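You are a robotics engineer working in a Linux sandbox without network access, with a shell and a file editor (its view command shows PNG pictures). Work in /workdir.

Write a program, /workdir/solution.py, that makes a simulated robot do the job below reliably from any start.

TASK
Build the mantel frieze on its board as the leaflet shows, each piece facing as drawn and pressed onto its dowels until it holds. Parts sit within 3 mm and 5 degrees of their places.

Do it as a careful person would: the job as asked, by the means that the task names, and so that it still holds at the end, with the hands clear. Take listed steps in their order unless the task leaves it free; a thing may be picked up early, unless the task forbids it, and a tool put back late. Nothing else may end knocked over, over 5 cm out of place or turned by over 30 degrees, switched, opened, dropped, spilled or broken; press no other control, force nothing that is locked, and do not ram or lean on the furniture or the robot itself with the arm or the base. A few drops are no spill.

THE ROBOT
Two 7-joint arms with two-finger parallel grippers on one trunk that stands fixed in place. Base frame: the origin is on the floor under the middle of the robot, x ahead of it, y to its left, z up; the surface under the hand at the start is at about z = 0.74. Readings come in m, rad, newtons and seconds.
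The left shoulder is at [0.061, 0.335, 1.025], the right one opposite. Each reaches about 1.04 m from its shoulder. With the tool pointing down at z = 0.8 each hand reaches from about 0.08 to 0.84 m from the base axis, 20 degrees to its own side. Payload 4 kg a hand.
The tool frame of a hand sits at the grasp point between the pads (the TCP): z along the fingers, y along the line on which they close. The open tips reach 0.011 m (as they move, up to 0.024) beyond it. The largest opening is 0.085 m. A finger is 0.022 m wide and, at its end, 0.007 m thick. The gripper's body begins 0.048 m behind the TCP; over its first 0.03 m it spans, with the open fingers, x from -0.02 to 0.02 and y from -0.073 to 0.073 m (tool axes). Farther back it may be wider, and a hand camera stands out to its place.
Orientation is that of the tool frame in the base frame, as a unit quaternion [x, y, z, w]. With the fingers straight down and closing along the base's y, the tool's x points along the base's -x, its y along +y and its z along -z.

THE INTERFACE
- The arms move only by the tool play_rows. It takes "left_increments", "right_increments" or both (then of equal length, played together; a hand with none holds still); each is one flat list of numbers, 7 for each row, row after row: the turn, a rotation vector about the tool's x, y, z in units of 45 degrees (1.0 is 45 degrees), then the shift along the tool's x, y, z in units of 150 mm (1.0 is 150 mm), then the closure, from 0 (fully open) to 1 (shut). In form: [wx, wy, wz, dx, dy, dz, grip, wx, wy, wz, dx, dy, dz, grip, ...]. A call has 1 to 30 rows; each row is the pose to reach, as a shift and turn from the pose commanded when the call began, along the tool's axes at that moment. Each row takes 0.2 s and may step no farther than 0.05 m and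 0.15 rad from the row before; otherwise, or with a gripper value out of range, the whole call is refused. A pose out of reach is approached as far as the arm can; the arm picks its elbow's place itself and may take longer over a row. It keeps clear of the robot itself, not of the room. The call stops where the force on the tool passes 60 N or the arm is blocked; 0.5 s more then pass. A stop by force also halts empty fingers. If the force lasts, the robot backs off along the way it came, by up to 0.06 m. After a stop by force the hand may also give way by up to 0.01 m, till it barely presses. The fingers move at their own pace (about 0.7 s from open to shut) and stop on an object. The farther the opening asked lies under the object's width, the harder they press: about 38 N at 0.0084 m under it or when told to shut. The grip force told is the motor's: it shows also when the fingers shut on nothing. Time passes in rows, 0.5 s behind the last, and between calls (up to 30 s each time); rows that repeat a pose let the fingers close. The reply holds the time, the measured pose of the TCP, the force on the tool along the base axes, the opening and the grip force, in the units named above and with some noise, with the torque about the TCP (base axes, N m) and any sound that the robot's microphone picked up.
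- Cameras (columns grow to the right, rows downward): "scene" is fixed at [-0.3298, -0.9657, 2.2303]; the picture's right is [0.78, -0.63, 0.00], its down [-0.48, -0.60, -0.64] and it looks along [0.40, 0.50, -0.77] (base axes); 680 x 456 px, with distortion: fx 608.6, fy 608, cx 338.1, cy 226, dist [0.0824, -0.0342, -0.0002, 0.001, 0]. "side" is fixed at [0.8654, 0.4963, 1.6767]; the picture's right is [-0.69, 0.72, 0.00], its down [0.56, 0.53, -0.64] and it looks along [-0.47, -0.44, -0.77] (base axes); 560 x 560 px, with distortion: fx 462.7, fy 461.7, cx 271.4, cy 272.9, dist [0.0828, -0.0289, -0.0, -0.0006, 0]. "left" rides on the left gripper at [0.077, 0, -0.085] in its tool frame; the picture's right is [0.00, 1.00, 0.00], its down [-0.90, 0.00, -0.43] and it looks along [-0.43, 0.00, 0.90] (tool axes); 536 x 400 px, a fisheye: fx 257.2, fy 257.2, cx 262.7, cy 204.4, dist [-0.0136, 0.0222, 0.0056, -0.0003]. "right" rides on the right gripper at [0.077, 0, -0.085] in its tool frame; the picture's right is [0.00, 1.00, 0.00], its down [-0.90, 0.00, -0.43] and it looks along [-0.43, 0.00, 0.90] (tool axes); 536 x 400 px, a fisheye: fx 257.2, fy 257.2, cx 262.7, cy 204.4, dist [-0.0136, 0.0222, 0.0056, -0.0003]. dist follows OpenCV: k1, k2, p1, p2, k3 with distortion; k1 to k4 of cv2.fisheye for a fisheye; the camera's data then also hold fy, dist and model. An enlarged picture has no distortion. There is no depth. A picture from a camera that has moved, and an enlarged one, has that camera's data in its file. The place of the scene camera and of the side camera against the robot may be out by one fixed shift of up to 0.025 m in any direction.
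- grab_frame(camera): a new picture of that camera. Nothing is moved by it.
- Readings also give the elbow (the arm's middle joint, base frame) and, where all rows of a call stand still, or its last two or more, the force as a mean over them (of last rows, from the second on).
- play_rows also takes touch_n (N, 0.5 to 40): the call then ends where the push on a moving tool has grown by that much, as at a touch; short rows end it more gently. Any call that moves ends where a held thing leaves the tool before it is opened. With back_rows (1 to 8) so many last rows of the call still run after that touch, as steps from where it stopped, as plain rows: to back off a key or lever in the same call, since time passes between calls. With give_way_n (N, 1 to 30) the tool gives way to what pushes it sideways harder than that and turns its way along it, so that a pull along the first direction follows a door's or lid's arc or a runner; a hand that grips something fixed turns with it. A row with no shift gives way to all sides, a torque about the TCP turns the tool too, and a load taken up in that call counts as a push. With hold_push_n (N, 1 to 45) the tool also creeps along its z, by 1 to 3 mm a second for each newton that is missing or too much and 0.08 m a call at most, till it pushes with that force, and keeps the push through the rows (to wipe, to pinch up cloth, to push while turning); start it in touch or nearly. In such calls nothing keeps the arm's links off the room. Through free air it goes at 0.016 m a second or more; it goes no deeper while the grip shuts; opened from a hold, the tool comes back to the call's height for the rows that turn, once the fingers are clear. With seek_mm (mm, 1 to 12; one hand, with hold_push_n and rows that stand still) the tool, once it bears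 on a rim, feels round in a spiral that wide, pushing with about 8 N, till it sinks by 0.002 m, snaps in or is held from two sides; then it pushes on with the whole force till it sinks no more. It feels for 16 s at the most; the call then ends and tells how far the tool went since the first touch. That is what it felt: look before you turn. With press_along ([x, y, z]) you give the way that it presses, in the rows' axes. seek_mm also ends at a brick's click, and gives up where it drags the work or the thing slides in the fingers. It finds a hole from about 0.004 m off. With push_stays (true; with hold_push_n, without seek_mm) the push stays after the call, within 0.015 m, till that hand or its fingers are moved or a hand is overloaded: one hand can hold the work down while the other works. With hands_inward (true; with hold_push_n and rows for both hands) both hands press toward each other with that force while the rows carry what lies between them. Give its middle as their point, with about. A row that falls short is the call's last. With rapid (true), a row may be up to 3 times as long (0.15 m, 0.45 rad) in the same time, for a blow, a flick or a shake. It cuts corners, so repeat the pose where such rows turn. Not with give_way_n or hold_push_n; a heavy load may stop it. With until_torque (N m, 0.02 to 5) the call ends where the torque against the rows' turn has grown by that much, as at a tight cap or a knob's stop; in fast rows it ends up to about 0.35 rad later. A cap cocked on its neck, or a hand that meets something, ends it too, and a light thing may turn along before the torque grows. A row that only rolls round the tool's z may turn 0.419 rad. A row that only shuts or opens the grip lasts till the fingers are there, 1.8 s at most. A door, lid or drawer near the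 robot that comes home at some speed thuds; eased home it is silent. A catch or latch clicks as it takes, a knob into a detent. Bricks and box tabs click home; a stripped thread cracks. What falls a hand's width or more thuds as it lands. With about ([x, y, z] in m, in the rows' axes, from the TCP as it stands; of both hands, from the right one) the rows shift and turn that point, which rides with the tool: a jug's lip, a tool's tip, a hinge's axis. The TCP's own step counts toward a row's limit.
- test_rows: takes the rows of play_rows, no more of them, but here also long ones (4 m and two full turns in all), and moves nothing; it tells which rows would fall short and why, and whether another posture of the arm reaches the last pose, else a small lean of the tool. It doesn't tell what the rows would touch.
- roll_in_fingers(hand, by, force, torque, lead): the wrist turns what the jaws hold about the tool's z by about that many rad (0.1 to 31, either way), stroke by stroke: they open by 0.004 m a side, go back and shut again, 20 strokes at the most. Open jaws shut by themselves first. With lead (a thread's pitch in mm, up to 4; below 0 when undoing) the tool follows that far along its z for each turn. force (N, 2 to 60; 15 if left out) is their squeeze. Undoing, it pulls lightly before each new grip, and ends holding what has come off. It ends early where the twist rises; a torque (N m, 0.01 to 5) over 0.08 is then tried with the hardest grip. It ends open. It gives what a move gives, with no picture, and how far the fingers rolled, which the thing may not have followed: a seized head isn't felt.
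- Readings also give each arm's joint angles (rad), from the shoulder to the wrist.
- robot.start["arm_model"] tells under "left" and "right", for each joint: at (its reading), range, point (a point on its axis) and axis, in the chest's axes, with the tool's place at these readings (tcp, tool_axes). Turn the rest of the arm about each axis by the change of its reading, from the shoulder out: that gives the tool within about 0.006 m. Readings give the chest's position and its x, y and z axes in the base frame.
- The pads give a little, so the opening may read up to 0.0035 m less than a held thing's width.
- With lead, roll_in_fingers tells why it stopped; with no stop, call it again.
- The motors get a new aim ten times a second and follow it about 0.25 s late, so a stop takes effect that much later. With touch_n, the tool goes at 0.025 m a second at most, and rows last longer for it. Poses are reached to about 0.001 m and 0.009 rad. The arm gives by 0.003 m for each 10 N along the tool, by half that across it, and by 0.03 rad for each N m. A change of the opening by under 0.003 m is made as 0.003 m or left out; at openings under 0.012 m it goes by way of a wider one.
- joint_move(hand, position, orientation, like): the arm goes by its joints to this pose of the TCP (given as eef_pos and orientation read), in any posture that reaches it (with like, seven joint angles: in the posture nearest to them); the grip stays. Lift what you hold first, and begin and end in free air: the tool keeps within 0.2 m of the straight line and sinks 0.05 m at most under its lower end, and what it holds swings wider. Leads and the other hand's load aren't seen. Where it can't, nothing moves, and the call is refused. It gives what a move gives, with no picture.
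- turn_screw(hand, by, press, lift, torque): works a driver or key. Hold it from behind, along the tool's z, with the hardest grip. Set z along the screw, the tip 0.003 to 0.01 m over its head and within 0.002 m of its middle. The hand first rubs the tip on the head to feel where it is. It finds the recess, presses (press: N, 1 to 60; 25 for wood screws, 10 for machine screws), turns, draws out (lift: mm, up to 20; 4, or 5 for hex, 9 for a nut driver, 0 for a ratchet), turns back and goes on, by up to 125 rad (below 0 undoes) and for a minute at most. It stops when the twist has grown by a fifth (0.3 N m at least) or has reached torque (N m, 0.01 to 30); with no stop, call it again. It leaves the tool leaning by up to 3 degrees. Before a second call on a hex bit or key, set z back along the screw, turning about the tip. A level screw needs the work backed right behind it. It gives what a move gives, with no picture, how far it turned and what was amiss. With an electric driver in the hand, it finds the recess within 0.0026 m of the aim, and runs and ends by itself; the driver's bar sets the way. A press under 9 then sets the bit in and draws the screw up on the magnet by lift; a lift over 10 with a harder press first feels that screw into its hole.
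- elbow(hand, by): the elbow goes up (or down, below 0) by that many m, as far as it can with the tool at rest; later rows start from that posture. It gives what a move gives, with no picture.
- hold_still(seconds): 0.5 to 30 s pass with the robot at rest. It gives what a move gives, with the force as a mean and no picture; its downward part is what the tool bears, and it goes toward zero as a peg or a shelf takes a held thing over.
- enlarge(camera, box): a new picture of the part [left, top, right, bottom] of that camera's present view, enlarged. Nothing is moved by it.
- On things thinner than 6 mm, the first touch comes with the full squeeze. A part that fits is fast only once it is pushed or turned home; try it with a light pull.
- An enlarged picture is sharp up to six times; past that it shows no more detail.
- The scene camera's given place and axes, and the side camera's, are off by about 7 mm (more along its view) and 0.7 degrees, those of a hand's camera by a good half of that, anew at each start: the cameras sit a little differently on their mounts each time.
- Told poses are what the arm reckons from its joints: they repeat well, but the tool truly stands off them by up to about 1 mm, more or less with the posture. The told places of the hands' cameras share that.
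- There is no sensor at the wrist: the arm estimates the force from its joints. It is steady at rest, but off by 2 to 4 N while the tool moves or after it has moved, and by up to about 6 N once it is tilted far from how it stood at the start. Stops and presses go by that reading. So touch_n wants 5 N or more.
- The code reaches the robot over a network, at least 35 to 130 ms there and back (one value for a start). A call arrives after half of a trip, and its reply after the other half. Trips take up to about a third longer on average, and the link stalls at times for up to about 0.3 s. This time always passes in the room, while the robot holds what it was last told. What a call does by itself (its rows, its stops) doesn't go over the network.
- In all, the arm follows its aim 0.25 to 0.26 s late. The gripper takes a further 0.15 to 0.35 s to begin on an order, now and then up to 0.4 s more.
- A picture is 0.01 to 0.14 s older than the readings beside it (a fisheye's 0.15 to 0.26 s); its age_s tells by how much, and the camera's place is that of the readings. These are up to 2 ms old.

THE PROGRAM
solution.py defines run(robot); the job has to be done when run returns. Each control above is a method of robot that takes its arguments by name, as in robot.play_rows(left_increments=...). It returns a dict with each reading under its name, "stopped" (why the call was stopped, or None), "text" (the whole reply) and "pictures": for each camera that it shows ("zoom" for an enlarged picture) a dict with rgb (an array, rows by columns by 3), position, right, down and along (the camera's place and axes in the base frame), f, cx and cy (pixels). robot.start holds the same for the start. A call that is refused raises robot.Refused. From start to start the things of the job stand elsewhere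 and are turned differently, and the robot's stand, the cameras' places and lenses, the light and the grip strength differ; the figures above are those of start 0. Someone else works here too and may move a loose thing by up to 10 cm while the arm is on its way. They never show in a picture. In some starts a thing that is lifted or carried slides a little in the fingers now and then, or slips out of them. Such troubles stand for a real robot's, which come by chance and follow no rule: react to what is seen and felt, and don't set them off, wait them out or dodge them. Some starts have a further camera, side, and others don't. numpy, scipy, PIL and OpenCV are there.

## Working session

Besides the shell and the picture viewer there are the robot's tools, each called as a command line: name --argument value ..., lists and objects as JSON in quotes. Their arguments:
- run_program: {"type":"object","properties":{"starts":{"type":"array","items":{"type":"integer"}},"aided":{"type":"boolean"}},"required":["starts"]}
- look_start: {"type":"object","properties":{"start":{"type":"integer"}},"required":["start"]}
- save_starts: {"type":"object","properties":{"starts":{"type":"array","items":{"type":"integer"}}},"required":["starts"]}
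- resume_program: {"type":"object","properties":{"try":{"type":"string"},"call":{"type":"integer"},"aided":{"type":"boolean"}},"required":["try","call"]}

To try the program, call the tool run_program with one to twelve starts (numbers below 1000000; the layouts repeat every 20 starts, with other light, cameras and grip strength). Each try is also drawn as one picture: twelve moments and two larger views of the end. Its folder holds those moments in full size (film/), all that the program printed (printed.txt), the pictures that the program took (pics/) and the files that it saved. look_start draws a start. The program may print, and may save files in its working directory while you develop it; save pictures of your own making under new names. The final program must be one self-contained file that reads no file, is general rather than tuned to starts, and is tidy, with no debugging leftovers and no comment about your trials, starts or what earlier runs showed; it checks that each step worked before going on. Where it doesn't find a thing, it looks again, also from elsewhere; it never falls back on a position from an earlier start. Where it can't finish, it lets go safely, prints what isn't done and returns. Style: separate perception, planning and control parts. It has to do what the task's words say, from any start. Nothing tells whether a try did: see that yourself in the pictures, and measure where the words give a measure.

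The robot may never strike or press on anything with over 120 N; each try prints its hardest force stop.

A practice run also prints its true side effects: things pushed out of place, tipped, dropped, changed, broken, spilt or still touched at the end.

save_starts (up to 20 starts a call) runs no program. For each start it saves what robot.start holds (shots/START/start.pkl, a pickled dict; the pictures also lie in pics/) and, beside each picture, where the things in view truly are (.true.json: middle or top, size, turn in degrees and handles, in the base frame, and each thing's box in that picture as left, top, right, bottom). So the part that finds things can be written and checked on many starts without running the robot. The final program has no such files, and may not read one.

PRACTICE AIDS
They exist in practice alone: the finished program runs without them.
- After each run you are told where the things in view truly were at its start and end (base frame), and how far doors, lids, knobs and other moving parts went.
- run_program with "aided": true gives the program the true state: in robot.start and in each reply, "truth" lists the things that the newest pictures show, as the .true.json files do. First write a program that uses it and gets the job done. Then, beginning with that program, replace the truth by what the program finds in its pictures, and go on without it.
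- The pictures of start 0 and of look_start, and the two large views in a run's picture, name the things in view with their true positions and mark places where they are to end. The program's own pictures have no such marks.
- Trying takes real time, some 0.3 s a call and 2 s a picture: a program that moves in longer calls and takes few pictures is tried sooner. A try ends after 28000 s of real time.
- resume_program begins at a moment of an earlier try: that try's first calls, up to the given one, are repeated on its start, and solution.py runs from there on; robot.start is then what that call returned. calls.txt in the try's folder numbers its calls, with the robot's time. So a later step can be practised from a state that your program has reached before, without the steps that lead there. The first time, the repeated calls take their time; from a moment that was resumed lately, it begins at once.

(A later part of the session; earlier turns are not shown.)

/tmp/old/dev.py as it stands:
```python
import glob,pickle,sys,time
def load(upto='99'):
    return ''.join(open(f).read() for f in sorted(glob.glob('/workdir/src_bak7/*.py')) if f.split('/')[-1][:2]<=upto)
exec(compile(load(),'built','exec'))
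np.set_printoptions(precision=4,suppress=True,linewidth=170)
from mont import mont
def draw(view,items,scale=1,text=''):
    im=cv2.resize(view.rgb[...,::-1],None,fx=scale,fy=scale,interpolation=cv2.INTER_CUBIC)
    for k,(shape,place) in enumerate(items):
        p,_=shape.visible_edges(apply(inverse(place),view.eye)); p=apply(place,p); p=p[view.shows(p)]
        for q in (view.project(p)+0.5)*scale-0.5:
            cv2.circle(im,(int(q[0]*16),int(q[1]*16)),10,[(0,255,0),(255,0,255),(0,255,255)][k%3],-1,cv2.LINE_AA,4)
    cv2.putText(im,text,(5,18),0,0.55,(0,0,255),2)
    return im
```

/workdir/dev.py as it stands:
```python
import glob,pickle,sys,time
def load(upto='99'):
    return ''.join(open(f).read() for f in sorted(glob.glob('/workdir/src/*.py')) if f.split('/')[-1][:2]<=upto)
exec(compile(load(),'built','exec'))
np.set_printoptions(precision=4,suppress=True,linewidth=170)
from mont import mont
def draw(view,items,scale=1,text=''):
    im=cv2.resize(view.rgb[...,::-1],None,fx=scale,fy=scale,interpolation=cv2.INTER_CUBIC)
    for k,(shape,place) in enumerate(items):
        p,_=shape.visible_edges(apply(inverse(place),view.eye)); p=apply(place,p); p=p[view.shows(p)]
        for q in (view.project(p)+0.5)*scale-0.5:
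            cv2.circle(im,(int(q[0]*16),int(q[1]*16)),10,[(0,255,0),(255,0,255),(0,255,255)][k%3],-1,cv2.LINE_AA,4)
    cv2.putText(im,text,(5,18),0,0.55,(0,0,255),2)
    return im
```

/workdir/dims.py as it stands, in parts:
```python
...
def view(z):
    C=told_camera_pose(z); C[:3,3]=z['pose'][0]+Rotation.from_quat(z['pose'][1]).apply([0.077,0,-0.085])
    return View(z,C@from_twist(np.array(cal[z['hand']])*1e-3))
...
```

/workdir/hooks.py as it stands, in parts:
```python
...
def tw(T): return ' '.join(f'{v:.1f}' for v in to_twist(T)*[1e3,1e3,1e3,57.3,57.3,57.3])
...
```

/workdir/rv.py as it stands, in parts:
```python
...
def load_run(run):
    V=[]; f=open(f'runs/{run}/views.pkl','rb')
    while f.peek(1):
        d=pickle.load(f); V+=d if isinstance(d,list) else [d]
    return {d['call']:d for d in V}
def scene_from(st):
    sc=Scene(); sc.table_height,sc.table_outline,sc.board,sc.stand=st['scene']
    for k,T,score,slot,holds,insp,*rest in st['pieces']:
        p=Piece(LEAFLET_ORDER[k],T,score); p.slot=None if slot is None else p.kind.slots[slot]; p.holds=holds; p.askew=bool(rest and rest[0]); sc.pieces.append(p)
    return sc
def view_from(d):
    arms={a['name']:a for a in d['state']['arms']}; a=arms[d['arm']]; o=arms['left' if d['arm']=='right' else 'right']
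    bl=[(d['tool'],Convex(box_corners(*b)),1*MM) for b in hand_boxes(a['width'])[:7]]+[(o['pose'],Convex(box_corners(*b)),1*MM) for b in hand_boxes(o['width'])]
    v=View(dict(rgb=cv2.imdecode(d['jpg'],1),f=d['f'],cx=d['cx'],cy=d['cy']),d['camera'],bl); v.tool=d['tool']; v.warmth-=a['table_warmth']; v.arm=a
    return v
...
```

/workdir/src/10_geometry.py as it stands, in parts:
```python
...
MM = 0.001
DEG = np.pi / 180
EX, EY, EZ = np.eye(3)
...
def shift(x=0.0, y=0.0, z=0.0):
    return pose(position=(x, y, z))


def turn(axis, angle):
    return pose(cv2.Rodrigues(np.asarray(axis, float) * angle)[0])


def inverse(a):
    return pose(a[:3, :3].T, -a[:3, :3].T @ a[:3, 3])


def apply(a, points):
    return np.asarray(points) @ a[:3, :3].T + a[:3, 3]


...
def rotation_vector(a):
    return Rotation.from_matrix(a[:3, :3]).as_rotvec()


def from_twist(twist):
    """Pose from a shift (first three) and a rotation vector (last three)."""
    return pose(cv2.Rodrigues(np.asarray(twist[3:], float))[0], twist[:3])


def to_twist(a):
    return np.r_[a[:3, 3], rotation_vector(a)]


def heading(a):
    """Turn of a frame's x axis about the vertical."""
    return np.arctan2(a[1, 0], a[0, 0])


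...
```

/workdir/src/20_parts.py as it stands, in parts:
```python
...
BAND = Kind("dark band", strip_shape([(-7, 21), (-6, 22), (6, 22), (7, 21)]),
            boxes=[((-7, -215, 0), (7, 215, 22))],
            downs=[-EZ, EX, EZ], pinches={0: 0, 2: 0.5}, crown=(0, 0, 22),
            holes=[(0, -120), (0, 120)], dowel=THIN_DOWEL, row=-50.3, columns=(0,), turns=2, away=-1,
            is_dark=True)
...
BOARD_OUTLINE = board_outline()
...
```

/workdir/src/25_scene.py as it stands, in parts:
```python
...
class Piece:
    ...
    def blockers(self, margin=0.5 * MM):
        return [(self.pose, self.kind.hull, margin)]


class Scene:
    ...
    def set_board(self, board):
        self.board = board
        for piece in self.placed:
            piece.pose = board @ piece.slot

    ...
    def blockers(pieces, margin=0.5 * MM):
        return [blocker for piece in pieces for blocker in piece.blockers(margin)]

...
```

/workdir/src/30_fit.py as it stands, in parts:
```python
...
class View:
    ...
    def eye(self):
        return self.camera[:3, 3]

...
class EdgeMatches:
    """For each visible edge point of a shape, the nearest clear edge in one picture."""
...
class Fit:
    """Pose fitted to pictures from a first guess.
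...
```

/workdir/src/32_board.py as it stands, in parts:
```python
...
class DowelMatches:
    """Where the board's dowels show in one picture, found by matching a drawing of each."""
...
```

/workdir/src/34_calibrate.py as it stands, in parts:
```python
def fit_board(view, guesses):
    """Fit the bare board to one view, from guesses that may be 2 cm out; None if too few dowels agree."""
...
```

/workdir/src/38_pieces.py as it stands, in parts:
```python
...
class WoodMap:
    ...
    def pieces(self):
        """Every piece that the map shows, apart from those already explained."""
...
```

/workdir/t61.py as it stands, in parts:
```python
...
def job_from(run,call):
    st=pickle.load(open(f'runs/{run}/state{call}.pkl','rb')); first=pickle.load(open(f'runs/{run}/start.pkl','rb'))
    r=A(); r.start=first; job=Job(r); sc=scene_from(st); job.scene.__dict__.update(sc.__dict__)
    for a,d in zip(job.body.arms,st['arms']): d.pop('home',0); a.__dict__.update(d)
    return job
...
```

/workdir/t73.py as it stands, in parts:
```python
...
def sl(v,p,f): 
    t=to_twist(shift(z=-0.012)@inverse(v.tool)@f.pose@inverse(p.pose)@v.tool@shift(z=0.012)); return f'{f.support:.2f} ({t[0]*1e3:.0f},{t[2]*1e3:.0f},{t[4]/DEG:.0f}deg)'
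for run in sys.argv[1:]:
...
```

View /workdir/v/a.png

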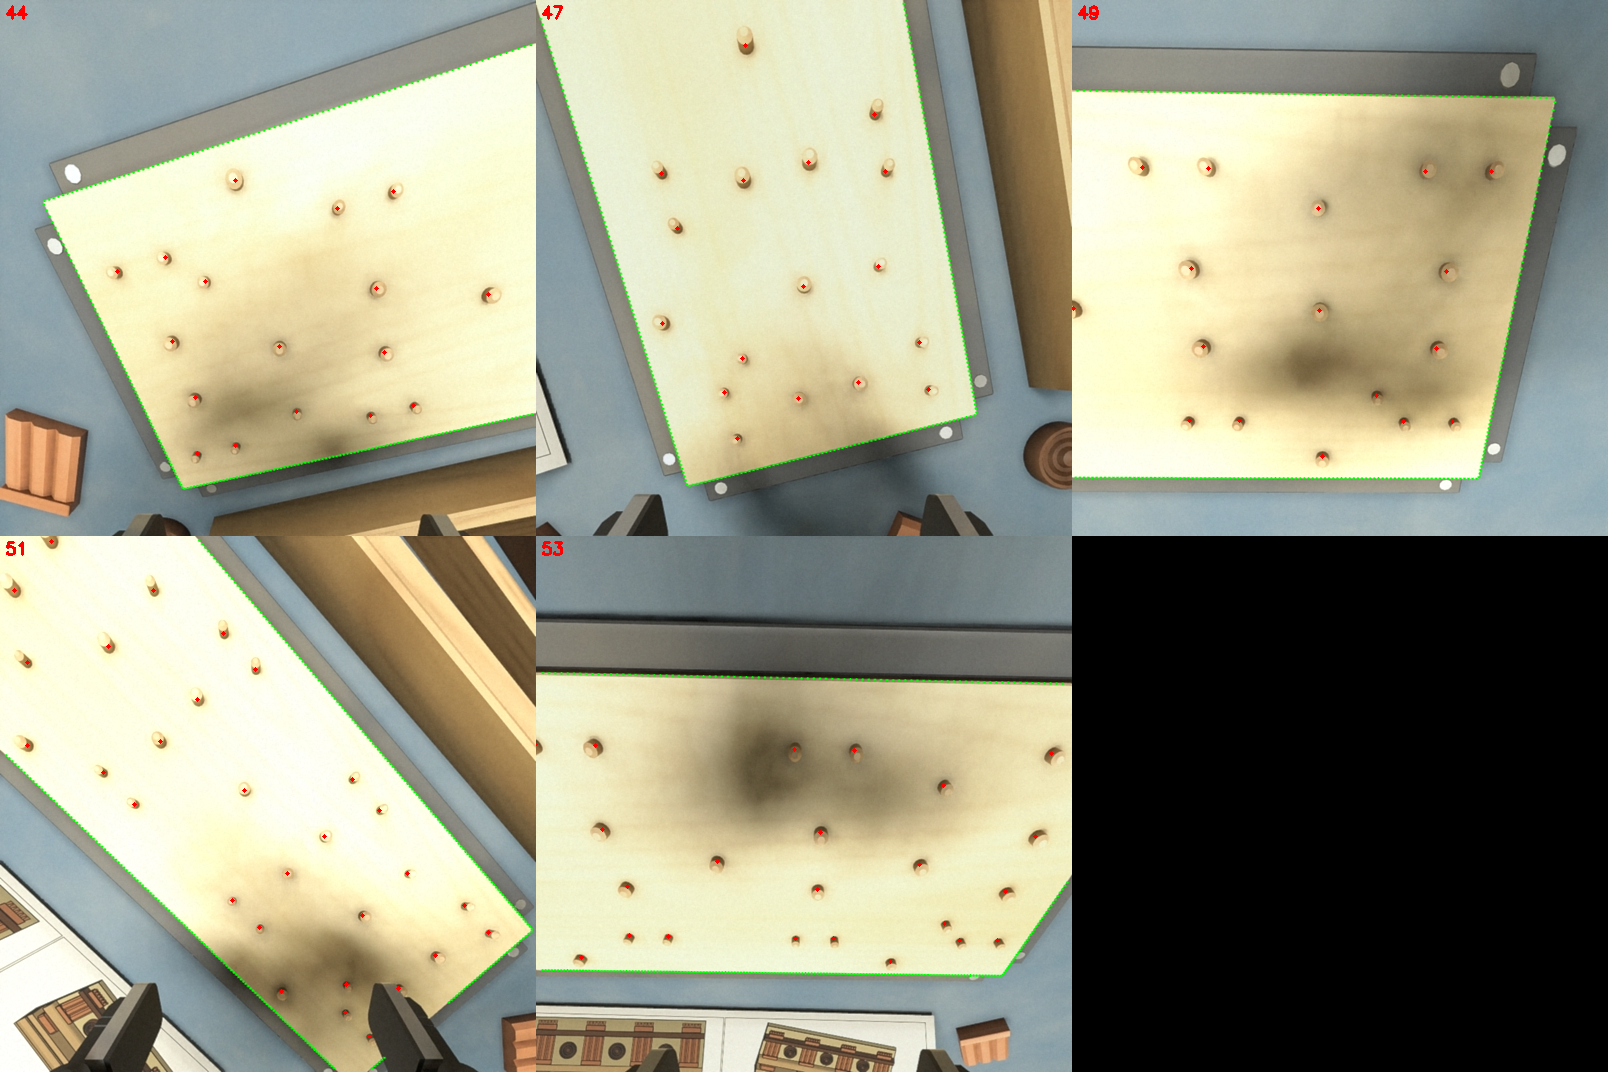

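```bash
cd /workdir && cat > t77.py <<'EOF'
from t76 import *
run,arm=sys.argv[1:3]
R=load_run(run); C=[c for c in sorted(R) if c<60 and R[c]['state']['scene'][2] is not None and R[c]['state']['scene'][1] is None and R[c]['arm']==arm]
views=[view_from(R[c]) for c in C]; fits=[fit_board(v,[R[c]['state']['scene'][2]]) for v,c in zip(views,C)]
for v in views: print(v.arm['joints'],v.f,v.centre)
mount=views[0].arm['mount']
arm_scatter = np.diag(np.repeat([0.25 * MM, 0.001], 3) ** 2)
S=[(view.tool, inverse(view.camera) @ fit.pose, np.linalg.cholesky(np.linalg.inv(fit.covariance + arm_scatter)).T) for view, fit in zip(views, fits)]
for board in (R[C[-1]]['state']['scene'][2],fits[0].pose,shift(.6093,0,.7576)):
  for loss in('soft_l1','linear'):
    def misses(change):
        camera, place = mount @ from_twist(change[:6]), board @ from_twist(change[6:])
        priors = [change[:3] / (6 * MM), change[3:6] / 0.02, rotation_vector(place)[:2] / 0.002]
        return np.concatenate([weight @ to_twist(inverse(place) @ tool @ camera @ seen) for tool, seen, weight in S] + priors)
    r=least_squares(misses, np.zeros(12), x_scale=MM, loss=loss, f_scale=2)
    print(loss,r.status,r.nfev,f'{np.sqrt(np.mean(misses(r.x)**2)):.2f}',tw(from_twist(r.x[:6])),'|',tw(board@from_twist(r.x[6:])))
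print(misses(r.x)[:30].reshape(5,6).round(1))
for f in fits: print(np.sqrt(np.diag(f.covariance))*[1e3,1e3,1e3,57.3,57.3,57.3])
EOF
python3 t77.py 057_start174 left; sed -n 1,60p src/10_geometry.py | grep -n "def " ; grep -n "def told_camera_pose" -A8 src/*.py; python3 -c "
import pickle,numpy as np
s=pickle.load(open('runs/057_start174/start.pkl','rb'))
for k in ('left','right'):
    print({a:b for a,b in s['pictures'][k].items() if a!='rgb'}); print(s[k+'_eef_pos'],s[k+'_orientation'])
"
```

```text
[ 0.143  0.787 -0.469  1.295  0.335  1.192 -0.374] 351.4 [297.  444.2]
[-0.36   1.049 -0.974  1.187  0.536  1.227  1.363] 360.5 [263.2 422.6]
[-0.054  1.068 -1.058  1.047  0.916  1.407  2.328] 404.9 [269.7 458.3]
[ 0.065  1.269 -1.016  0.538  0.66   1.649  1.833] 294.4 [269.4 388.3]
[ 0.063  0.86  -0.958  1.525  1.18   1.03   1.766] 331.9 [267.1 446.9]
soft_l1 2 14 1.76 0.0 -2.0 -3.4 -0.3 0.6 -0.4 | 606.6 -0.1 759.7 -0.1 0.3 -0.1
linear 2 8 1.74 -0.0 -2.3 -3.1 -0.3 0.6 -0.4 | 606.6 -0.0 759.5 -0.1 0.3 -0.2
soft_l1 2 12 1.76 0.0 -2.0 -3.4 -0.3 0.6 -0.4 | 606.6 -0.1 759.7 -0.1 0.3 -0.1
linear 2 8 1.74 -0.0 -2.3 -3.1 -0.3 0.6 -0.4 | 606.6 -0.0 759.5 -0.1 0.3 -0.2
soft_l1 2 10 1.76 0.0 -2.0 -3.4 -0.3 0.6 -0.4 | 606.6 -0.1 759.7 -0.1 0.3 -0.1
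linear 2 8 1.74 -0.0 -2.3 -3.1 -0.3 0.6 -0.4 | 606.6 -0.0 759.5 -0.1 0.3 -0.2
[[-0.9 -0.4 -4.1  1.   2.5 -3. ]
 [ 1.5 -1.9  4.7 -1.5 -0.1 -1.4]
 [-0.8 -0.   0.1 -1.7 -0.3  1.5]
 [-0.4  4.3 -0.1  0.6  2.   1.3]
 [ 0.6 -1.9 -0.9  0.8 -1.9  1.7]]
[0.0626 0.0448 0.1756 0.0768 0.0994 0.0241]
[0.0583 0.0431 0.1287 0.0701 0.0928 0.025 ]
[0.0653 0.0433 0.1988 0.0875 0.087  0.025 ]
[0.0395 0.0525 0.0621 0.0374 0.0687 0.0176]
[0.0476 0.0458 0.0934 0.0409 0.0715 0.0243]
10:def pose(rotation=np.eye(3), position=(0, 0, 0)):
16:def shift(x=0.0, y=0.0, z=0.0):
20:def turn(axis, angle):
24:def inverse(a):
28:def apply(a, points):
32:def unit(v):
36:def rotation_vector(a):
40:def from_twist(twist):
45:def to_twist(a):
49:def heading(a):
54:def wrap(angle):
58:def turn_between(start, poses):
src/30_fit.py:5:def told_camera_pose(picture):
src/30_fit.py-6-    axes = np.column_stack([picture["right"], picture["down"], picture["along"]])
src/30_fit.py-7-    return pose(Rotation.from_matrix(axes).as_matrix(), picture["position"])
src/30_fit.py-8-
src/30_fit.py-9-
src/30_fit.py-10-class View:
src/30_fit.py-11-    """An enlarged (pinhole) picture, with the camera's pose and the solids that may block it."""
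src/30_fit.py-12-
src/30_fit.py-13-    BURNT_OUT = 248     # what is brighter than this has lost its colour, and is taken for pale wood
{'position': array([0.4126, 0.2373, 1.1411]), 'right': array([ 0.0087,  1.    , -0.0014]), 'down': array([ 0.9047, -0.0072,  0.426 ]), 'along': array([ 0.426 , -0.0049, -0.9047]), 'f': 257.2, 'cx': 262.7, 'cy': 204.4, 'fy': 257.2, 'dist': array([-0.0136,  0.0222,  0.0056, -0.0003]), 'model': 'fisheye', 'age_s': 0.205}
[0.4891, 0.2368, 1.0564] [0.004, 1.0, 0.0, -0.003]
{'position': array([ 0.4236, -0.2102,  1.1282]), 'right': array([ 1.1e-03,  1.0e+00, -4.0e-04]), 'down': array([ 9.014e-01, -8.000e-04,  4.329e-01]), 'along': array([ 4.329e-01, -8.000e-04, -9.014e-01]), 'f': 257.2, 'cx': 262.7, 'cy': 204.4, 'fy': 257.2, 'dist': array([-0.0136,  0.0222,  0.0056, -0.0003]), 'model': 'fisheye', 'age_s': 0.241}
[0.5022, -0.2089, 1.0441] [0.0, 1.0, 0.0, 0.001]
```

```bash
cd /workdir && sed -n 10,60p src/30_fit.py; cat > t78.py <<'EOF'
from rv import *
run,arm=sys.argv[1:3]
R=load_run(run); C=[c for c in sorted(R) if c<60 and R[c]['state']['scene'][2] is not None and R[c]['state']['scene'][1] is None and R[c]['arm']==arm]
print({c:R[c]['arm'][0] for c in sorted(R) if 300<c<380})
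views=[view_from(R[c]) for c in C]; fits=[fit_board(v,[R[c]['state']['scene'][2]]) for v,c in zip(views,C)]
mount=views[0].arm['mount']; board=fits[0].pose
def res(x,use):
    x=x*use; cam,pl=mount@from_twist(x[:6]),board@from_twist(x[6:12]); out=[]
    for v,f in zip(views,fits):
        m=f.matches[0]; P=apply(inverse(v.tool@cam)@pl,m.points[::2]); n=P[:,:2]/P[:,2:]
        r2=(n**2).sum(1,keepdims=True)
        px=n*(1+x[12]+x[13]*r2)*v.f+v.centre+x[14:16]*v.f
        out.append((px-m.targets.reshape(-1,2)).ravel())
    return np.concatenate(out)
for extra in ([],[12],[12,13],[14,15],[12,13,14,15]):
    use=np.zeros(16); use[:12]=1; use[extra]=1
    r=least_squares(res,np.zeros(16),x_scale=MM,args=(use,))
    print(extra,f'{np.sqrt(np.mean(r.fun**2)):.2f}px',tw(from_twist(r.x[:6])),'|',tw(board@from_twist(r.x[6:12])),(r.x*use)[12:])
EOF
python3 t78.py 057_start174 left; python3 t78.py 057_start174 right;  python3 t78.py 053_start142 left; python3 t78.py 057_start173 left
```

```text
class View:
    """An enlarged (pinhole) picture, with the camera's pose and the solids that may block it."""

    BURNT_OUT = 248     # what is brighter than this has lost its colour, and is taken for pale wood

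    def __init__(self, picture, camera=None, blockers=()):
        self.rgb = picture["rgb"]
        self.f = float(picture["f"])
        self.centre = np.array([picture["cx"], picture["cy"]], float)
        self.size = np.array(self.rgb.shape[1::-1])
        self.camera = told_camera_pose(picture) if camera is None else camera
        self.blockers = list(blockers)      # (pose, Convex, margin)
        self.smooth = cv2.GaussianBlur(self.rgb.astype(np.float32), (0, 0), 0.8)
        red, blue = self.smooth[..., 0], self.smooth[..., 2]
        self.warmth = np.where(red > self.BURNT_OUT, np.float32(0.4), np.log((red + 8) / (blue + 8)))

    @property
    def eye(self):
        return self.camera[:3, 3]

    def project(self, points):
        local = apply(inverse(self.camera), points)
        return self.f * local[..., :2] / np.maximum(local[..., 2:], 1e-4) + self.centre

    def shows(self, points, border=3, blockers=()):
        pixels = self.project(points)
        seen = ((pixels > border) & (pixels < self.size - 1 - border)).all(1)
        for place, solid, margin in itertools.chain(self.blockers, blockers):
            back = inverse(place)
            seen[seen] = ~solid.hides(apply(back, self.eye), apply(back, points[seen]), margin)
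        return seen

    def sample(self, pixels, image=None):
        pixels = pixels.astype(np.float32)
        return cv2.remap(self.smooth if image is None else image, pixels[..., 0], pixels[..., 1],
                         cv2.INTER_LINEAR, borderMode=cv2.BORDER_REPLICATE)


class EdgeMatches:
    """For each visible edge point of a shape, the nearest clear edge in one picture."""

    def __init__(self, view, shape, place, reach, blockers=(), limit=700):
        self.view = view
        points, directions = shape.visible_edges(apply(inverse(place), view.eye))
        seen = np.flatnonzero(view.shows(apply(place, points), reach + 3, blockers))
        self.length = len(seen) * Shape.SPACING
        if len(seen) > limit:
            seen = seen[np.linspace(0, len(seen) - 1, limit).astype(int)]
        self.points = points[seen]
        pixels = view.project(apply(place, self.points))
        along = view.project(apply(place, self.points + directions[seen] * 0.1 * MM)) - pixels
{310: 'r', 315: 'l', 318: 'l', 323: 'r', 325: 'r', 330: 'l', 333: 'l', 341: 'l', 342: 'r', 345: 'l', 346: 'r', 356: 'l', 358: 'l', 360: 'l', 363: 'l', 371: 'l', 372: 'r', 375: 'l', 376: 'r'}
[] 0.89px 0.6 -1.7 -3.1 -0.2 0.5 -0.4 | 606.6 -0.1 759.4 0.2 0.4 -0.2 [0. 0. 0. 0.]
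[12] 0.89px 0.6 -1.9 -4.1 -0.3 0.5 -0.4 | 606.6 -0.1 759.3 0.2 0.4 -0.2 [0.0054 0.     0.     0.    ]
[12, 13] 0.89px 0.6 -2.0 -4.0 -0.3 0.5 -0.4 | 606.6 -0.1 759.3 0.2 0.4 -0.2 [ 0.005  -0.0006  0.      0.    ]
[14, 15] 0.89px 0.5 -1.8 -3.1 -0.2 0.5 -0.4 | 606.6 -0.1 759.4 0.2 0.4 -0.2 [-0.     -0.     -0.0005 -0.0001]
[12, 13, 14, 15] 0.88px 0.5 -1.2 -5.8 -0.5 0.5 -0.4 | 606.6 -0.1 759.2 0.2 0.5 -0.2 [ 0.0135 -0.0021  0.0003  0.0081]
{310: 'r', 315: 'l', 318: 'l', 323: 'r', 325: 'r', 330: 'l', 333: 'l', 341: 'l', 342: 'r', 345: 'l', 346: 'r', 356: 'l', 358: 'l', 360: 'l', 363: 'l', 371: 'l', 372: 'r', 375: 'l', 376: 'r'}
[] 0.31px -0.9 1.8 6.6 -0.0 0.1 -0.1 | 609.8 -0.0 758.1 0.0 -0.0 0.1 [0. 0. 0. 0.]
[12] 0.31px -0.9 1.7 6.4 -0.0 0.1 -0.1 | 609.8 -0.0 758.1 0.0 -0.0 0.0 [0.0011 0.     0.     0.    ]
[12, 13] 0.31px -0.9 2.0 6.1 0.0 0.1 -0.1 | 609.8 -0.0 758.1 0.0 -0.0 0.0 [0.0024 0.0018 0.     0.    ]
[14, 15] 0.31px -1.3 1.8 6.7 0.0 0.1 -0.1 | 609.8 -0.0 758.1 0.0 -0.0 0.1 [ 0.      0.     -0.0027 -0.0008]
[12, 13, 14, 15] 0.30px -1.2 1.9 6.5 0.1 0.1 -0.1 | 609.8 -0.0 758.1 0.0 -0.0 0.0 [ 0.0007  0.0019 -0.0024 -0.0017]
{301: 'l', 302: 'r', 304: 'l', 305: 'r', 307: 'l', 308: 'r', 311: 'l', 312: 'r', 314: 'l', 315: 'r', 317: 'l', 318: 'r', 320: 'l', 321: 'r', 324: 'l', 325: 'r', 327: 'l', 328: 'r', 330: 'l', 331: 'r', 333: 'l', 334: 'r', 337: 'l', 338: 'r', 340: 'l', 341: 'r', 353: 'l', 355: 'l', 359: 'l', 362: 'l', 370: 'l', 371: 'r', 374: 'l', 375: 'r', 377: 'l', 378: 'r'}
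[] 0.48px 3.0 3.6 6.7 -0.2 -0.1 -0.2 | 559.1 -50.1 758.1 -0.1 -0.0 0.2 [0. 0. 0. 0.]
[12] 0.47px 2.9 3.4 5.8 -0.2 -0.1 -0.2 | 559.1 -50.1 758.0 -0.0 -0.0 0.2 [0.005 0.    0.    0.   ]
[12, 13] 0.47px 2.9 3.4 5.8 -0.2 -0.1 -0.2 | 559.1 -50.1 758.0 -0.0 -0.0 0.2 [ 0.0049 -0.0001  0.      0.    ]
[14, 15] 0.47px 3.1 3.3 6.8 -0.1 -0.1 -0.2 | 559.2 -50.1 758.1 -0.1 -0.0 0.2 [-0.     -0.      0.0014 -0.0028]
[12, 13, 14, 15] 0.47px 3.2 3.5 5.8 -0.2 -0.1 -0.2 | 559.1 -50.1 758.0 -0.0 -0.0 0.2 [ 0.0054 -0.0005  0.0016  0.0005]
{303: 'r', 304: 'l', 306: 'r', 307: 'l', 310: 'r', 311: 'l', 326: 'r', 328: 'r', 335: 'r', 338: 'r', 341: 'r', 356: 'r', 359: 'r', 366: 'r', 369: 'r', 373: 'r'}
[] 0.21px -3.7 0.2 2.6 -0.0 -0.1 -0.3 | 609.1 -50.3 758.5 -0.1 -0.0 -0.1 [0. 0. 0. 0.]
[12] 0.20px -3.7 0.1 2.2 -0.1 -0.1 -0.3 | 609.1 -50.3 758.4 -0.1 -0.0 -0.1 [0.0021 0.     0.     0.    ]
[12, 13] 0.20px -3.7 0.3 2.0 -0.0 -0.1 -0.3 | 609.1 -50.3 758.4 -0.1 -0.0 -0.1 [0.0027 0.0009 0.     0.    ]
[14, 15] 0.21px -3.6 0.2 2.6 -0.0 -0.1 -0.3 | 609.1 -50.3 758.5 -0.1 -0.0 -0.1 [-0.     -0.      0.0008 -0.0003]
[12, 13, 14, 15] 0.20px -3.6 0.4 1.7 -0.1 -0.1 -0.3 | 609.1 -50.3 758.4 -0.1 -0.0 -0.1 [0.0043 0.0006 0.0008 0.0015]
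```

```bash
cd /workdir && sed -n 1,60p src/40_reach.py; python3 -c "
import pickle,numpy as np
s=pickle.load(open('runs/057_start174/start.pkl','rb'))
print(s['arm_model']['left']); print({k:v for k,v in s.items() if k not in('pictures','arm_model','text')})
"; grep -n "^31[0-9]\|^4[0-9] \|^5[0-3] " runs/057_start174/calls.txt | cut -c1-150
```

```text
# ======================================================================================
# Planning, part 1: what an arm can reach, and paths
# ======================================================================================

HAND_DOWN = turn(EY, np.pi)


def hand_pose(position, yaw=0.0, pitch=0.0):
    """Tool pointing down, turned by yaw; a positive pitch swings the camera's side down."""
    return shift(*position) @ turn(EZ, yaw) @ turn(EY, -pitch) @ HAND_DOWN


def straight(start, goal, step, count=None, turn_step=0.12):
    twist = to_twist(inverse(start) @ goal)
    count = count or int(np.ceil(max(np.linalg.norm(twist[:3]) / step,
                                     np.linalg.norm(twist[3:]) / turn_step, 0.5)))
    return [start @ from_twist(twist * (k + 1) / count) for k in range(count)]


def swing_and_spin(tool):
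    """A tool's attitude as a spin about the vertical, followed by a swing away from it."""
    axis = np.cross(-EZ, tool[:3, 2])
    swing = unit(axis) * np.arctan2(np.linalg.norm(axis), -tool[2, 2])
    return swing, heading(from_twist(np.r_[0, 0, 0, -swing]) @ tool @ HAND_DOWN)


class Reach:
    """The arm as shoulder, elbow and wrist, with the elbow up and a little outward."""

    SPAN = (0.27, 0.733)
    BEND = 1.95
    RAISE = 80 * DEG    # of the upper arm: through the upright, the shoulder's joints would flip
    ROLL = 3.2      # a little past the joint's stop: the elbow makes up for that

    def __init__(self, model, start):
        axes, origin = np.array(start["chest axes"]), np.array(start["chest position"])
        points = np.array(model["point"]) @ axes + origin
        tcp = np.array(model["tcp"]) @ axes + origin
        self.shoulder, self.side = points[1], np.sign(points[1, 1])
        self.upper, self.fore = np.linalg.norm(points[[3, 5]] - points[[1, 3]], axis=1)
        self.hand = np.linalg.norm(tcp - points[5])
        tool = pose((np.array(model["tool_axes"]) @ axes).T, tcp)
        self.roll_sign = np.sign(np.array(model["axis"][6]) @ axes @ tool[:3, 2])
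        self.roll_zero = 0.0
        self.roll_zero = model["at"][6] - self._roll(tool, unit(points[5] - points[3]))

    def wrist(self, tools):
        return tools[..., :3, 3] - self.hand * tools[..., :3, 2]

    def _roll(self, tools, forearm):
        across, along = (tools[..., :3, 1] * forearm).sum(-1), (tools[..., :3, 0] * forearm).sum(-1)
        return wrap(self.roll_zero - self.roll_sign * np.arctan2(across, along))

    def posture(self, tools):
        """Span from shoulder to wrist; the wrist's bend, its part that folds the way the elbow
        does, and its roll."""
        line = self.wrist(tools) - self.shoulder
        span = np.linalg.norm(line, axis=-1, keepdims=True)
        line = line / span
        foot = np.clip((self.upper ** 2 - self.fore ** 2 + span ** 2) / (2 * span), 0, self.upper)
{'at': [-0.49148, 0.58503, -1.22958, 1.41354, 0.54437, 1.5228, 2.44102], 'range': [[-3.05433, 3.05433], [-2.19911, 2.19911], [-3.05433, 3.05433], [0.03491, 2.53073], [-3.05433, 3.05433], [-2.04204, 2.04204], [-3.05433, 3.05433]], 'point': [[0.06, 0.33, -0.1284], [0.0575, 0.3347, 0.0], [0.1569, 0.3952, 0.1754], [0.2559, 0.4458, 0.3541], [0.4105, 0.3061, 0.3466], [0.4908, 0.2371, 0.3411], [0.4897, 0.237, 0.1737]], 'axis': [[0.0, 0.0, -1.0], [-0.4719, 0.8816, 0.0], [0.4868, 0.2606, 0.8337], [0.5347, 0.6658, -0.5203], [0.7584, -0.6497, -0.0519], [0.6504, 0.7596, -0.0037], [-0.0055, -0.0002, -1.0]], 'slides': [False, False, False, False, False, False, False], 'tcp': [0.489, 0.237, 0.0316], 'tool_axes': [[-1.0, 0.0077, 0.0055], [0.0077, 1.0, -0.0002], [-0.0055, -0.0002, -1.0]]}
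{'stopped': None, 'time': 0.0, 'left_eef_pos': [0.4891, 0.2368, 1.0564], 'left_orientation': [0.004, 1.0, 0.0, -0.003], 'left_force': [0.0, 0.0, 0.0], 'left_wrist_torque': [0.0, 0.0, 0.0], 'left_gripper_width': 0.0853, 'left_finger_force': 0.1, 'left_joint angles': [-0.492, 0.585, -1.229, 1.414, 0.545, 1.524, 2.442], 'left_elbow': [0.2562, 0.4461, 1.3789], 'right_eef_pos': [0.5022, -0.2089, 1.0441], 'right_orientation': [0.0, 1.0, 0.0, 0.001], 'right_force': [0.0, 0.0, 0.0], 'right_wrist_torque': [0.0, 0.0, 0.0], 'right_gripper_width': 0.0853, 'right_finger_force': 0.0, 'right_joint angles': [-0.314, 0.532, -0.974, 1.389, 0.438, 1.443, 2.494], 'right_elbow': [0.256, -0.4021, 1.3901], 'chest position': [-0.0, 0.0001, 1.0249], 'chest axes': [[1.0, -0.0002, 0.0], [0.0002, 1.0, 0.0], [0.0, 0.0, 1.0]]}
40:40 123.5 s play_rows
41:41 127.4 s play_rows
42:42 132.0 s play_rows
43:43 133.1 s play_rows
44:44 133.2 s enlarge
45:45 138.3 s play_rows
46:46 139.4 s play_rows
47:47 139.5 s enlarge
48:48 144.6 s play_rows
49:49 144.8 s enlarge
50:50 152.2 s play_rows
51:51 152.3 s enlarge
52:52 162.3 s play_rows
53:53 162.4 s enlarge
310:310 636.1 s enlarge
311:311 641.9 s play_rows
312:312 644.1 s play_rows
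313:313 648.8 s play_rows
314:314 650.0 s play_rows
315:315 650.1 s enlarge
316:316 655.5 s play_rows
317:317 659.2 s play_rows
318:318 659.3 s enlarge
319:319 664.4 s play_rows
```

```bash
cd /workdir && cat > t79.py <<'EOF'
from rv import *
run='057_start174'; R=load_run(run)
st=pickle.load(open(f'runs/{run}/start.pkl','rb'))
B=R[310]['state']['arms'][1]['board']; B=shift(*B[:3,3])@turn(EZ,heading(B))
sc0=scene_from(R[315]['state']); strips=[p for p in sc0.pieces if p.kind.is_long]
out=[]
for c in sorted(R):
    d=R[c]
    if d['arm']!='left' or c>345 or c<40: continue
    v=view_from(d); sc=scene_from(d['state'])
    if sc.board is None: continue
    if c<54: v.camera=v.tool@R[60 if 60 in R else 55]['state']['arms'][0]['mount']
    sc.set_board(B)
    about=[p for p in sc.pieces if p.slot is not None or (p.slot is None and sc.pieces.index(p) in d['load'])]
    fixed=[p for p in about if p.slot is not None]+[p for p in strips if not(p.kind is BAND and c>333)]
    def match(place,reach):
        T=place@inverse(B); bl=[(T@a,b,m) if not any(a is x.pose for x in about if x.slot is None) else (a,b,m) for a,b,m in sc.blockers(about,1*MM)]
        found=[DowelMatches(v,place,0.35*reach,bl),EdgeMatches(v,BOARD_OUTLINE,place,reach,bl)]
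        for p in fixed:
            found.append(EdgeMatches(v,p.kind.shape,T@p.pose,reach,[(T@a,b,m) for a,b,m in sc.blockers([o for o in fixed if o is not p])]+sc.blockers([o for o in about if o.slot is None]),400))
            found[-1].points=apply(inverse(B)@p.pose,found[-1].points)
        return found
    focus=apply(v.tool,(0,0,0.04))
    fits=[Fit(match,shift(x*MM,y*MM)@B,[.004]*3+[.01]*3,(16,10,6,4,3),shift(*focus)) for x in(-6,-3,0) for y in(-6,0,6)]
    f=max(fits,key=lambda f:f.agreement.sum())
    n=f.matches[0].found
    if n>=4 or c in(315,318,330,333):
        E=B@inverse(f.pose)   # true = E@told
        print(c,n,f'{f.support:.2f}','err@tcp',tw(shift(*-v.tool[:3,3])@E@shift(*v.tool[:3,3])),'| q',v.arm['joints'].round(2),flush=True)
        out.append((c,n,v.tool,v.camera,E@v.camera,v.arm['joints']))
pickle.dump(out,open('/tmp/errs.pkl','wb'))
EOF
timeout 550 python3 t79.py
```

```text
44 17 0.86 err@tcp 2.2 0.2 -0.9 -0.1 -0.3 0.3 | q [ 0.14  0.79 -0.47  1.3   0.34  1.19 -0.37]
47 17 0.92 err@tcp 2.1 0.0 -2.4 0.2 -0.0 0.2 | q [-0.36  1.05 -0.97  1.19  0.54  1.23  1.36]
49 15 0.97 err@tcp 2.7 -0.5 -1.5 0.2 -0.3 0.0 | q [-0.05  1.07 -1.06  1.05  0.92  1.41  2.33]
51 24 0.68 err@tcp 3.8 -1.0 -2.3 -0.1 0.2 0.0 | q [ 0.06  1.27 -1.02  0.54  0.66  1.65  1.83]
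53 21 0.93 err@tcp 2.8 0.5 -1.6 -0.0 -0.1 0.0 | q [ 0.06  0.86 -0.96  1.52  1.18  1.03  1.77]
65 5 0.94 err@tcp 3.0 -1.0 -1.1 0.0 -0.5 0.0 | q [ 0.34  1.24 -0.96  0.83  0.9   1.39  2.14]
68 5 0.90 err@tcp 3.0 -1.1 -1.1 0.0 -0.4 0.1 | q [ 0.34  1.26 -0.95  0.83  0.9   1.38  2.15]
72 5 0.85 err@tcp 3.1 -1.2 -1.7 -0.0 -0.2 0.0 | q [ 0.34  1.27 -0.95  0.84  0.9   1.36  2.15]
108 5 0.95 err@tcp 2.1 0.2 -0.8 0.4 -0.4 0.4 | q [ 0.05  0.87 -0.4   1.37  0.37  0.98 -0.53]
111 5 0.86 err@tcp 2.2 0.4 -1.0 0.5 -0.4 0.4 | q [ 0.05  0.9  -0.41  1.39  0.4   0.94 -0.56]
138 5 0.91 err@tcp 2.1 0.2 -0.9 -0.2 -0.4 0.3 | q [ 0.27  0.95 -0.4   1.18  0.35  1.08 -0.68]
141 5 0.95 err@tcp 2.5 0.3 -0.8 -0.2 -0.4 0.3 | q [ 0.28  0.98 -0.38  1.19  0.36  1.04 -0.69]
145 4 0.98 err@tcp 2.4 0.2 -1.2 -0.3 -0.5 0.2 | q [ 0.28  0.99 -0.38  1.2   0.37  1.01 -0.69]
183 5 0.94 err@tcp 2.8 -1.8 0.3 -0.4 -0.5 0.0 | q [ 0.73  1.22 -0.35  0.54  0.47  1.3  -0.93]
186 5 0.89 err@tcp 2.9 -1.4 0.5 -0.7 -0.4 -0.0 | q [ 0.72  1.24 -0.38  0.58  0.52  1.26 -0.97]
215 8 0.83 err@tcp 4.5 1.2 -0.0 0.1 -0.7 0.4 | q [ 0.44  0.87  0.14  1.3  -0.13  1.   -2.37]
218 4 0.84 err@tcp 4.6 1.5 -0.0 -0.0 -0.5 0.4 | q [ 0.44  0.89  0.13  1.34 -0.14  0.93 -2.35]
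256 7 0.86 err@tcp 3.5 0.1 -0.6 -0.2 -0.7 0.3 | q [ 0.54  0.98 -0.03  1.04  0.02  1.12 -1.6 ]
259 5 0.84 err@tcp 3.5 0.0 -0.1 -0.2 -0.7 0.3 | q [ 0.54  1.   -0.02  1.05  0.03  1.09 -1.6 ]
286 6 0.68 err@tcp 4.1 -0.7 0.4 -0.1 -0.8 0.4 | q [ 0.65  1.08  0.08  0.82 -0.23  1.16 -2.1 ]
289 5 0.63 err@tcp 4.3 -0.6 0.6 -0.1 -0.8 0.4 | q [ 0.66  1.1   0.08  0.85 -0.23  1.11 -2.09]
315 0 0.56 err@tcp 0.7 -1.3 -3.5 1.0 1.0 0.5 | q [-1.15  1.   -0.5   2.19 -0.46  0.67  1.95]
318 0 0.64 err@tcp 6.2 -10.5 0.8 -0.5 -0.2 0.5 | q [ 1.31  0.74  0.76  1.83 -0.67  0.85 -1.75]
330 0 0.55 err@tcp 1.0 -0.7 -2.7 1.0 0.8 0.4 | q [-0.63  0.92  0.2   2.21 -0.96  1.06  2.52]
333 0 0.64 err@tcp 6.1 -10.7 1.2 -0.5 -0.3 0.5 | q [ 1.42  0.83  0.97  1.84 -0.84  0.95 -1.6 ]
```

```bash
cd /workdir && cat > t80.py <<'EOF'
from rv import *
run='057_start174'; R=load_run(run)
st=pickle.load(open(f'runs/{run}/start.pkl','rb')); M=st['arm_model']['left']
ax,org=np.array(st['chest axes']),np.array(st['chest position'])
P=np.array(M['point'])@ax+org; A=np.array(M['axis'])@ax; A/=np.linalg.norm(A,axis=1,keepdims=True)
def G(q):
    T=np.eye(4)
    for p,a,d in zip(P,A,q-np.array(M['at'])): T=T@shift(*p)@turn(a,d)@shift(*-p)
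    return T
D=pickle.load(open('/tmp/errs.pkl','rb')); m0=R[44]['state']['arms'][0]['mount']
def res(x,D):
    out=[]
    for c,n,tool,cam,true,q in D:
        pred=G(q+x[:7])@inverse(G(q))@tool@m0@from_twist(x[7:13])
        F=shift(*apply(tool,(0,0,0.04)))
        e=to_twist(inverse(F)@true@inverse(pred)@F)*np.repeat([1/0.3e-3,1/0.002],3)
        if c in(318,333): e[1]*=0.01
        if c>300: e*=0.4
        out.append(e)
    return np.concatenate(out+[x[:7]/0.02,x[7:10]/6e-3,x[10:13]/0.02])
for name,DD in(('all',D),('board',[d for d in D if d[0]<300]),('calib',D[:5])):
    r=least_squares(res,np.zeros(13),args=(DD,),x_scale=MM)
    print(name,np.sqrt(np.mean(r.fun**2)).round(2),'dq deg',(r.x[:7]/DEG).round(2),'mount',tw(from_twist(r.x[7:])))
    e=res(r.x,D)[:-13].reshape(-1,6)*np.repeat([0.3,0.002/DEG],3)
    for d,x in zip(D,e):
        if d[0] in(44,47,49,51,53,183,215,286,315,318,330,333): print('  ',d[0],(x/(0.4 if d[0]>300 else 1)).round(1))
EOF
python3 t80.py
```

```text
all 1.27 dq deg [ 0.09 -0.23  0.43  0.08 -0.15 -0.48 -0.2 ] mount 0.3 -2.4 -1.2 -0.3 0.7 -0.3
   44 [ 0.1 -0.3  0.4  0.1  0.2 -0. ]
   47 [ 0.2 -0.4 -0.1  0.1  0.2 -0.1]
   49 [ 0.2 -0.3  0.2  0.2  0.1 -0.1]
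   51 [ 1.2 -0.6 -0.6 -0.2  0.7 -0.1]
   53 [ 0.5  0.4 -0.2  0.1  0.  -0.1]
   183 [ 0.2 -0.2  0.1  0.   0.1 -0.1]
   215 [0.2 0.3 0.1 0.1 0.1 0. ]
   286 [ 0.1  0.2  0.1  0.  -0.1  0. ]
   315 [ 0.9 -2.8  0.5  0.3  0.7  0.1]
   318 [ 1.  -0.1  0.7 -0.2  0.6  0.1]
   330 [ 1.4 -2.8  0.8  0.2  0.6  0.1]
   333 [ 0.9 -0.1  0.8 -0.2  0.6  0.1]
board 1.19 dq deg [ 0.1  -0.17  0.45  0.06 -0.15 -0.51 -0.18] mount 0.2 -2.1 -1.6 -0.3 0.7 -0.3
   44 [ 0.  -0.3  0.3  0.1  0.2 -0. ]
   47 [ 0.  -0.6 -0.1  0.1  0.2 -0.1]
   49 [ 0.1 -0.1  0.2  0.2  0.1 -0.1]
   51 [ 1.  -0.7 -0.5 -0.2  0.7 -0.1]
   53 [ 0.7  0.5 -0.2  0.1 -0.  -0.1]
   183 [ 0.4 -0.3  0.2 -0.   0.1 -0. ]
   215 [0.1 0.3 0.  0.  0.1 0.1]
   286 [ 0.   0.2  0.1  0.  -0.   0.1]
   315 [ 0.9 -3.3  0.6  0.4  0.7  0.1]
   318 [ 0.7 -0.1  0.4 -0.3  0.6  0.1]
   330 [ 1.6 -3.5  0.9  0.2  0.6  0.1]
   333 [ 0.6 -0.1  0.5 -0.3  0.6  0.1]
calib 1.18 dq deg [ 0.19 -0.11  0.54 -0.14 -0.29 -0.36 -0.24] mount 0.1 -1.8 -1.5 -0.3 0.6 -0.0
   44 [ 0.1 -0.   0.1  0.2  0.1  0.1]
   47 [-0.4 -0.6  0.   0.2  0.   0. ]
   49 [ 0.1  0.2  0.4  0.1 -0.1 -0.1]
   51 [ 1.  -0.3 -0.4 -0.2  0.5  0. ]
   53 [ 0.1  0.5 -0.1 -0.1 -0.1 -0.2]
   183 [ 1.1 -0.   0.1  0.1  0.   0.1]
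   215 [-0.2  1.7 -0.3  0.   0.2  0.2]
   286 [ 0.6  1.6 -0.4  0.1  0.   0.3]
   315 [-0.3 -4.   1.1  0.5  0.8  0.1]
   318 [ 0.7 -0.1 -0.1 -0.2  0.7  0.3]
   330 [ 0.  -4.5  1.6  0.2  0.8  0.2]
   333 [ 0.5 -0.1 -0.  -0.1  0.8  0.4]
```

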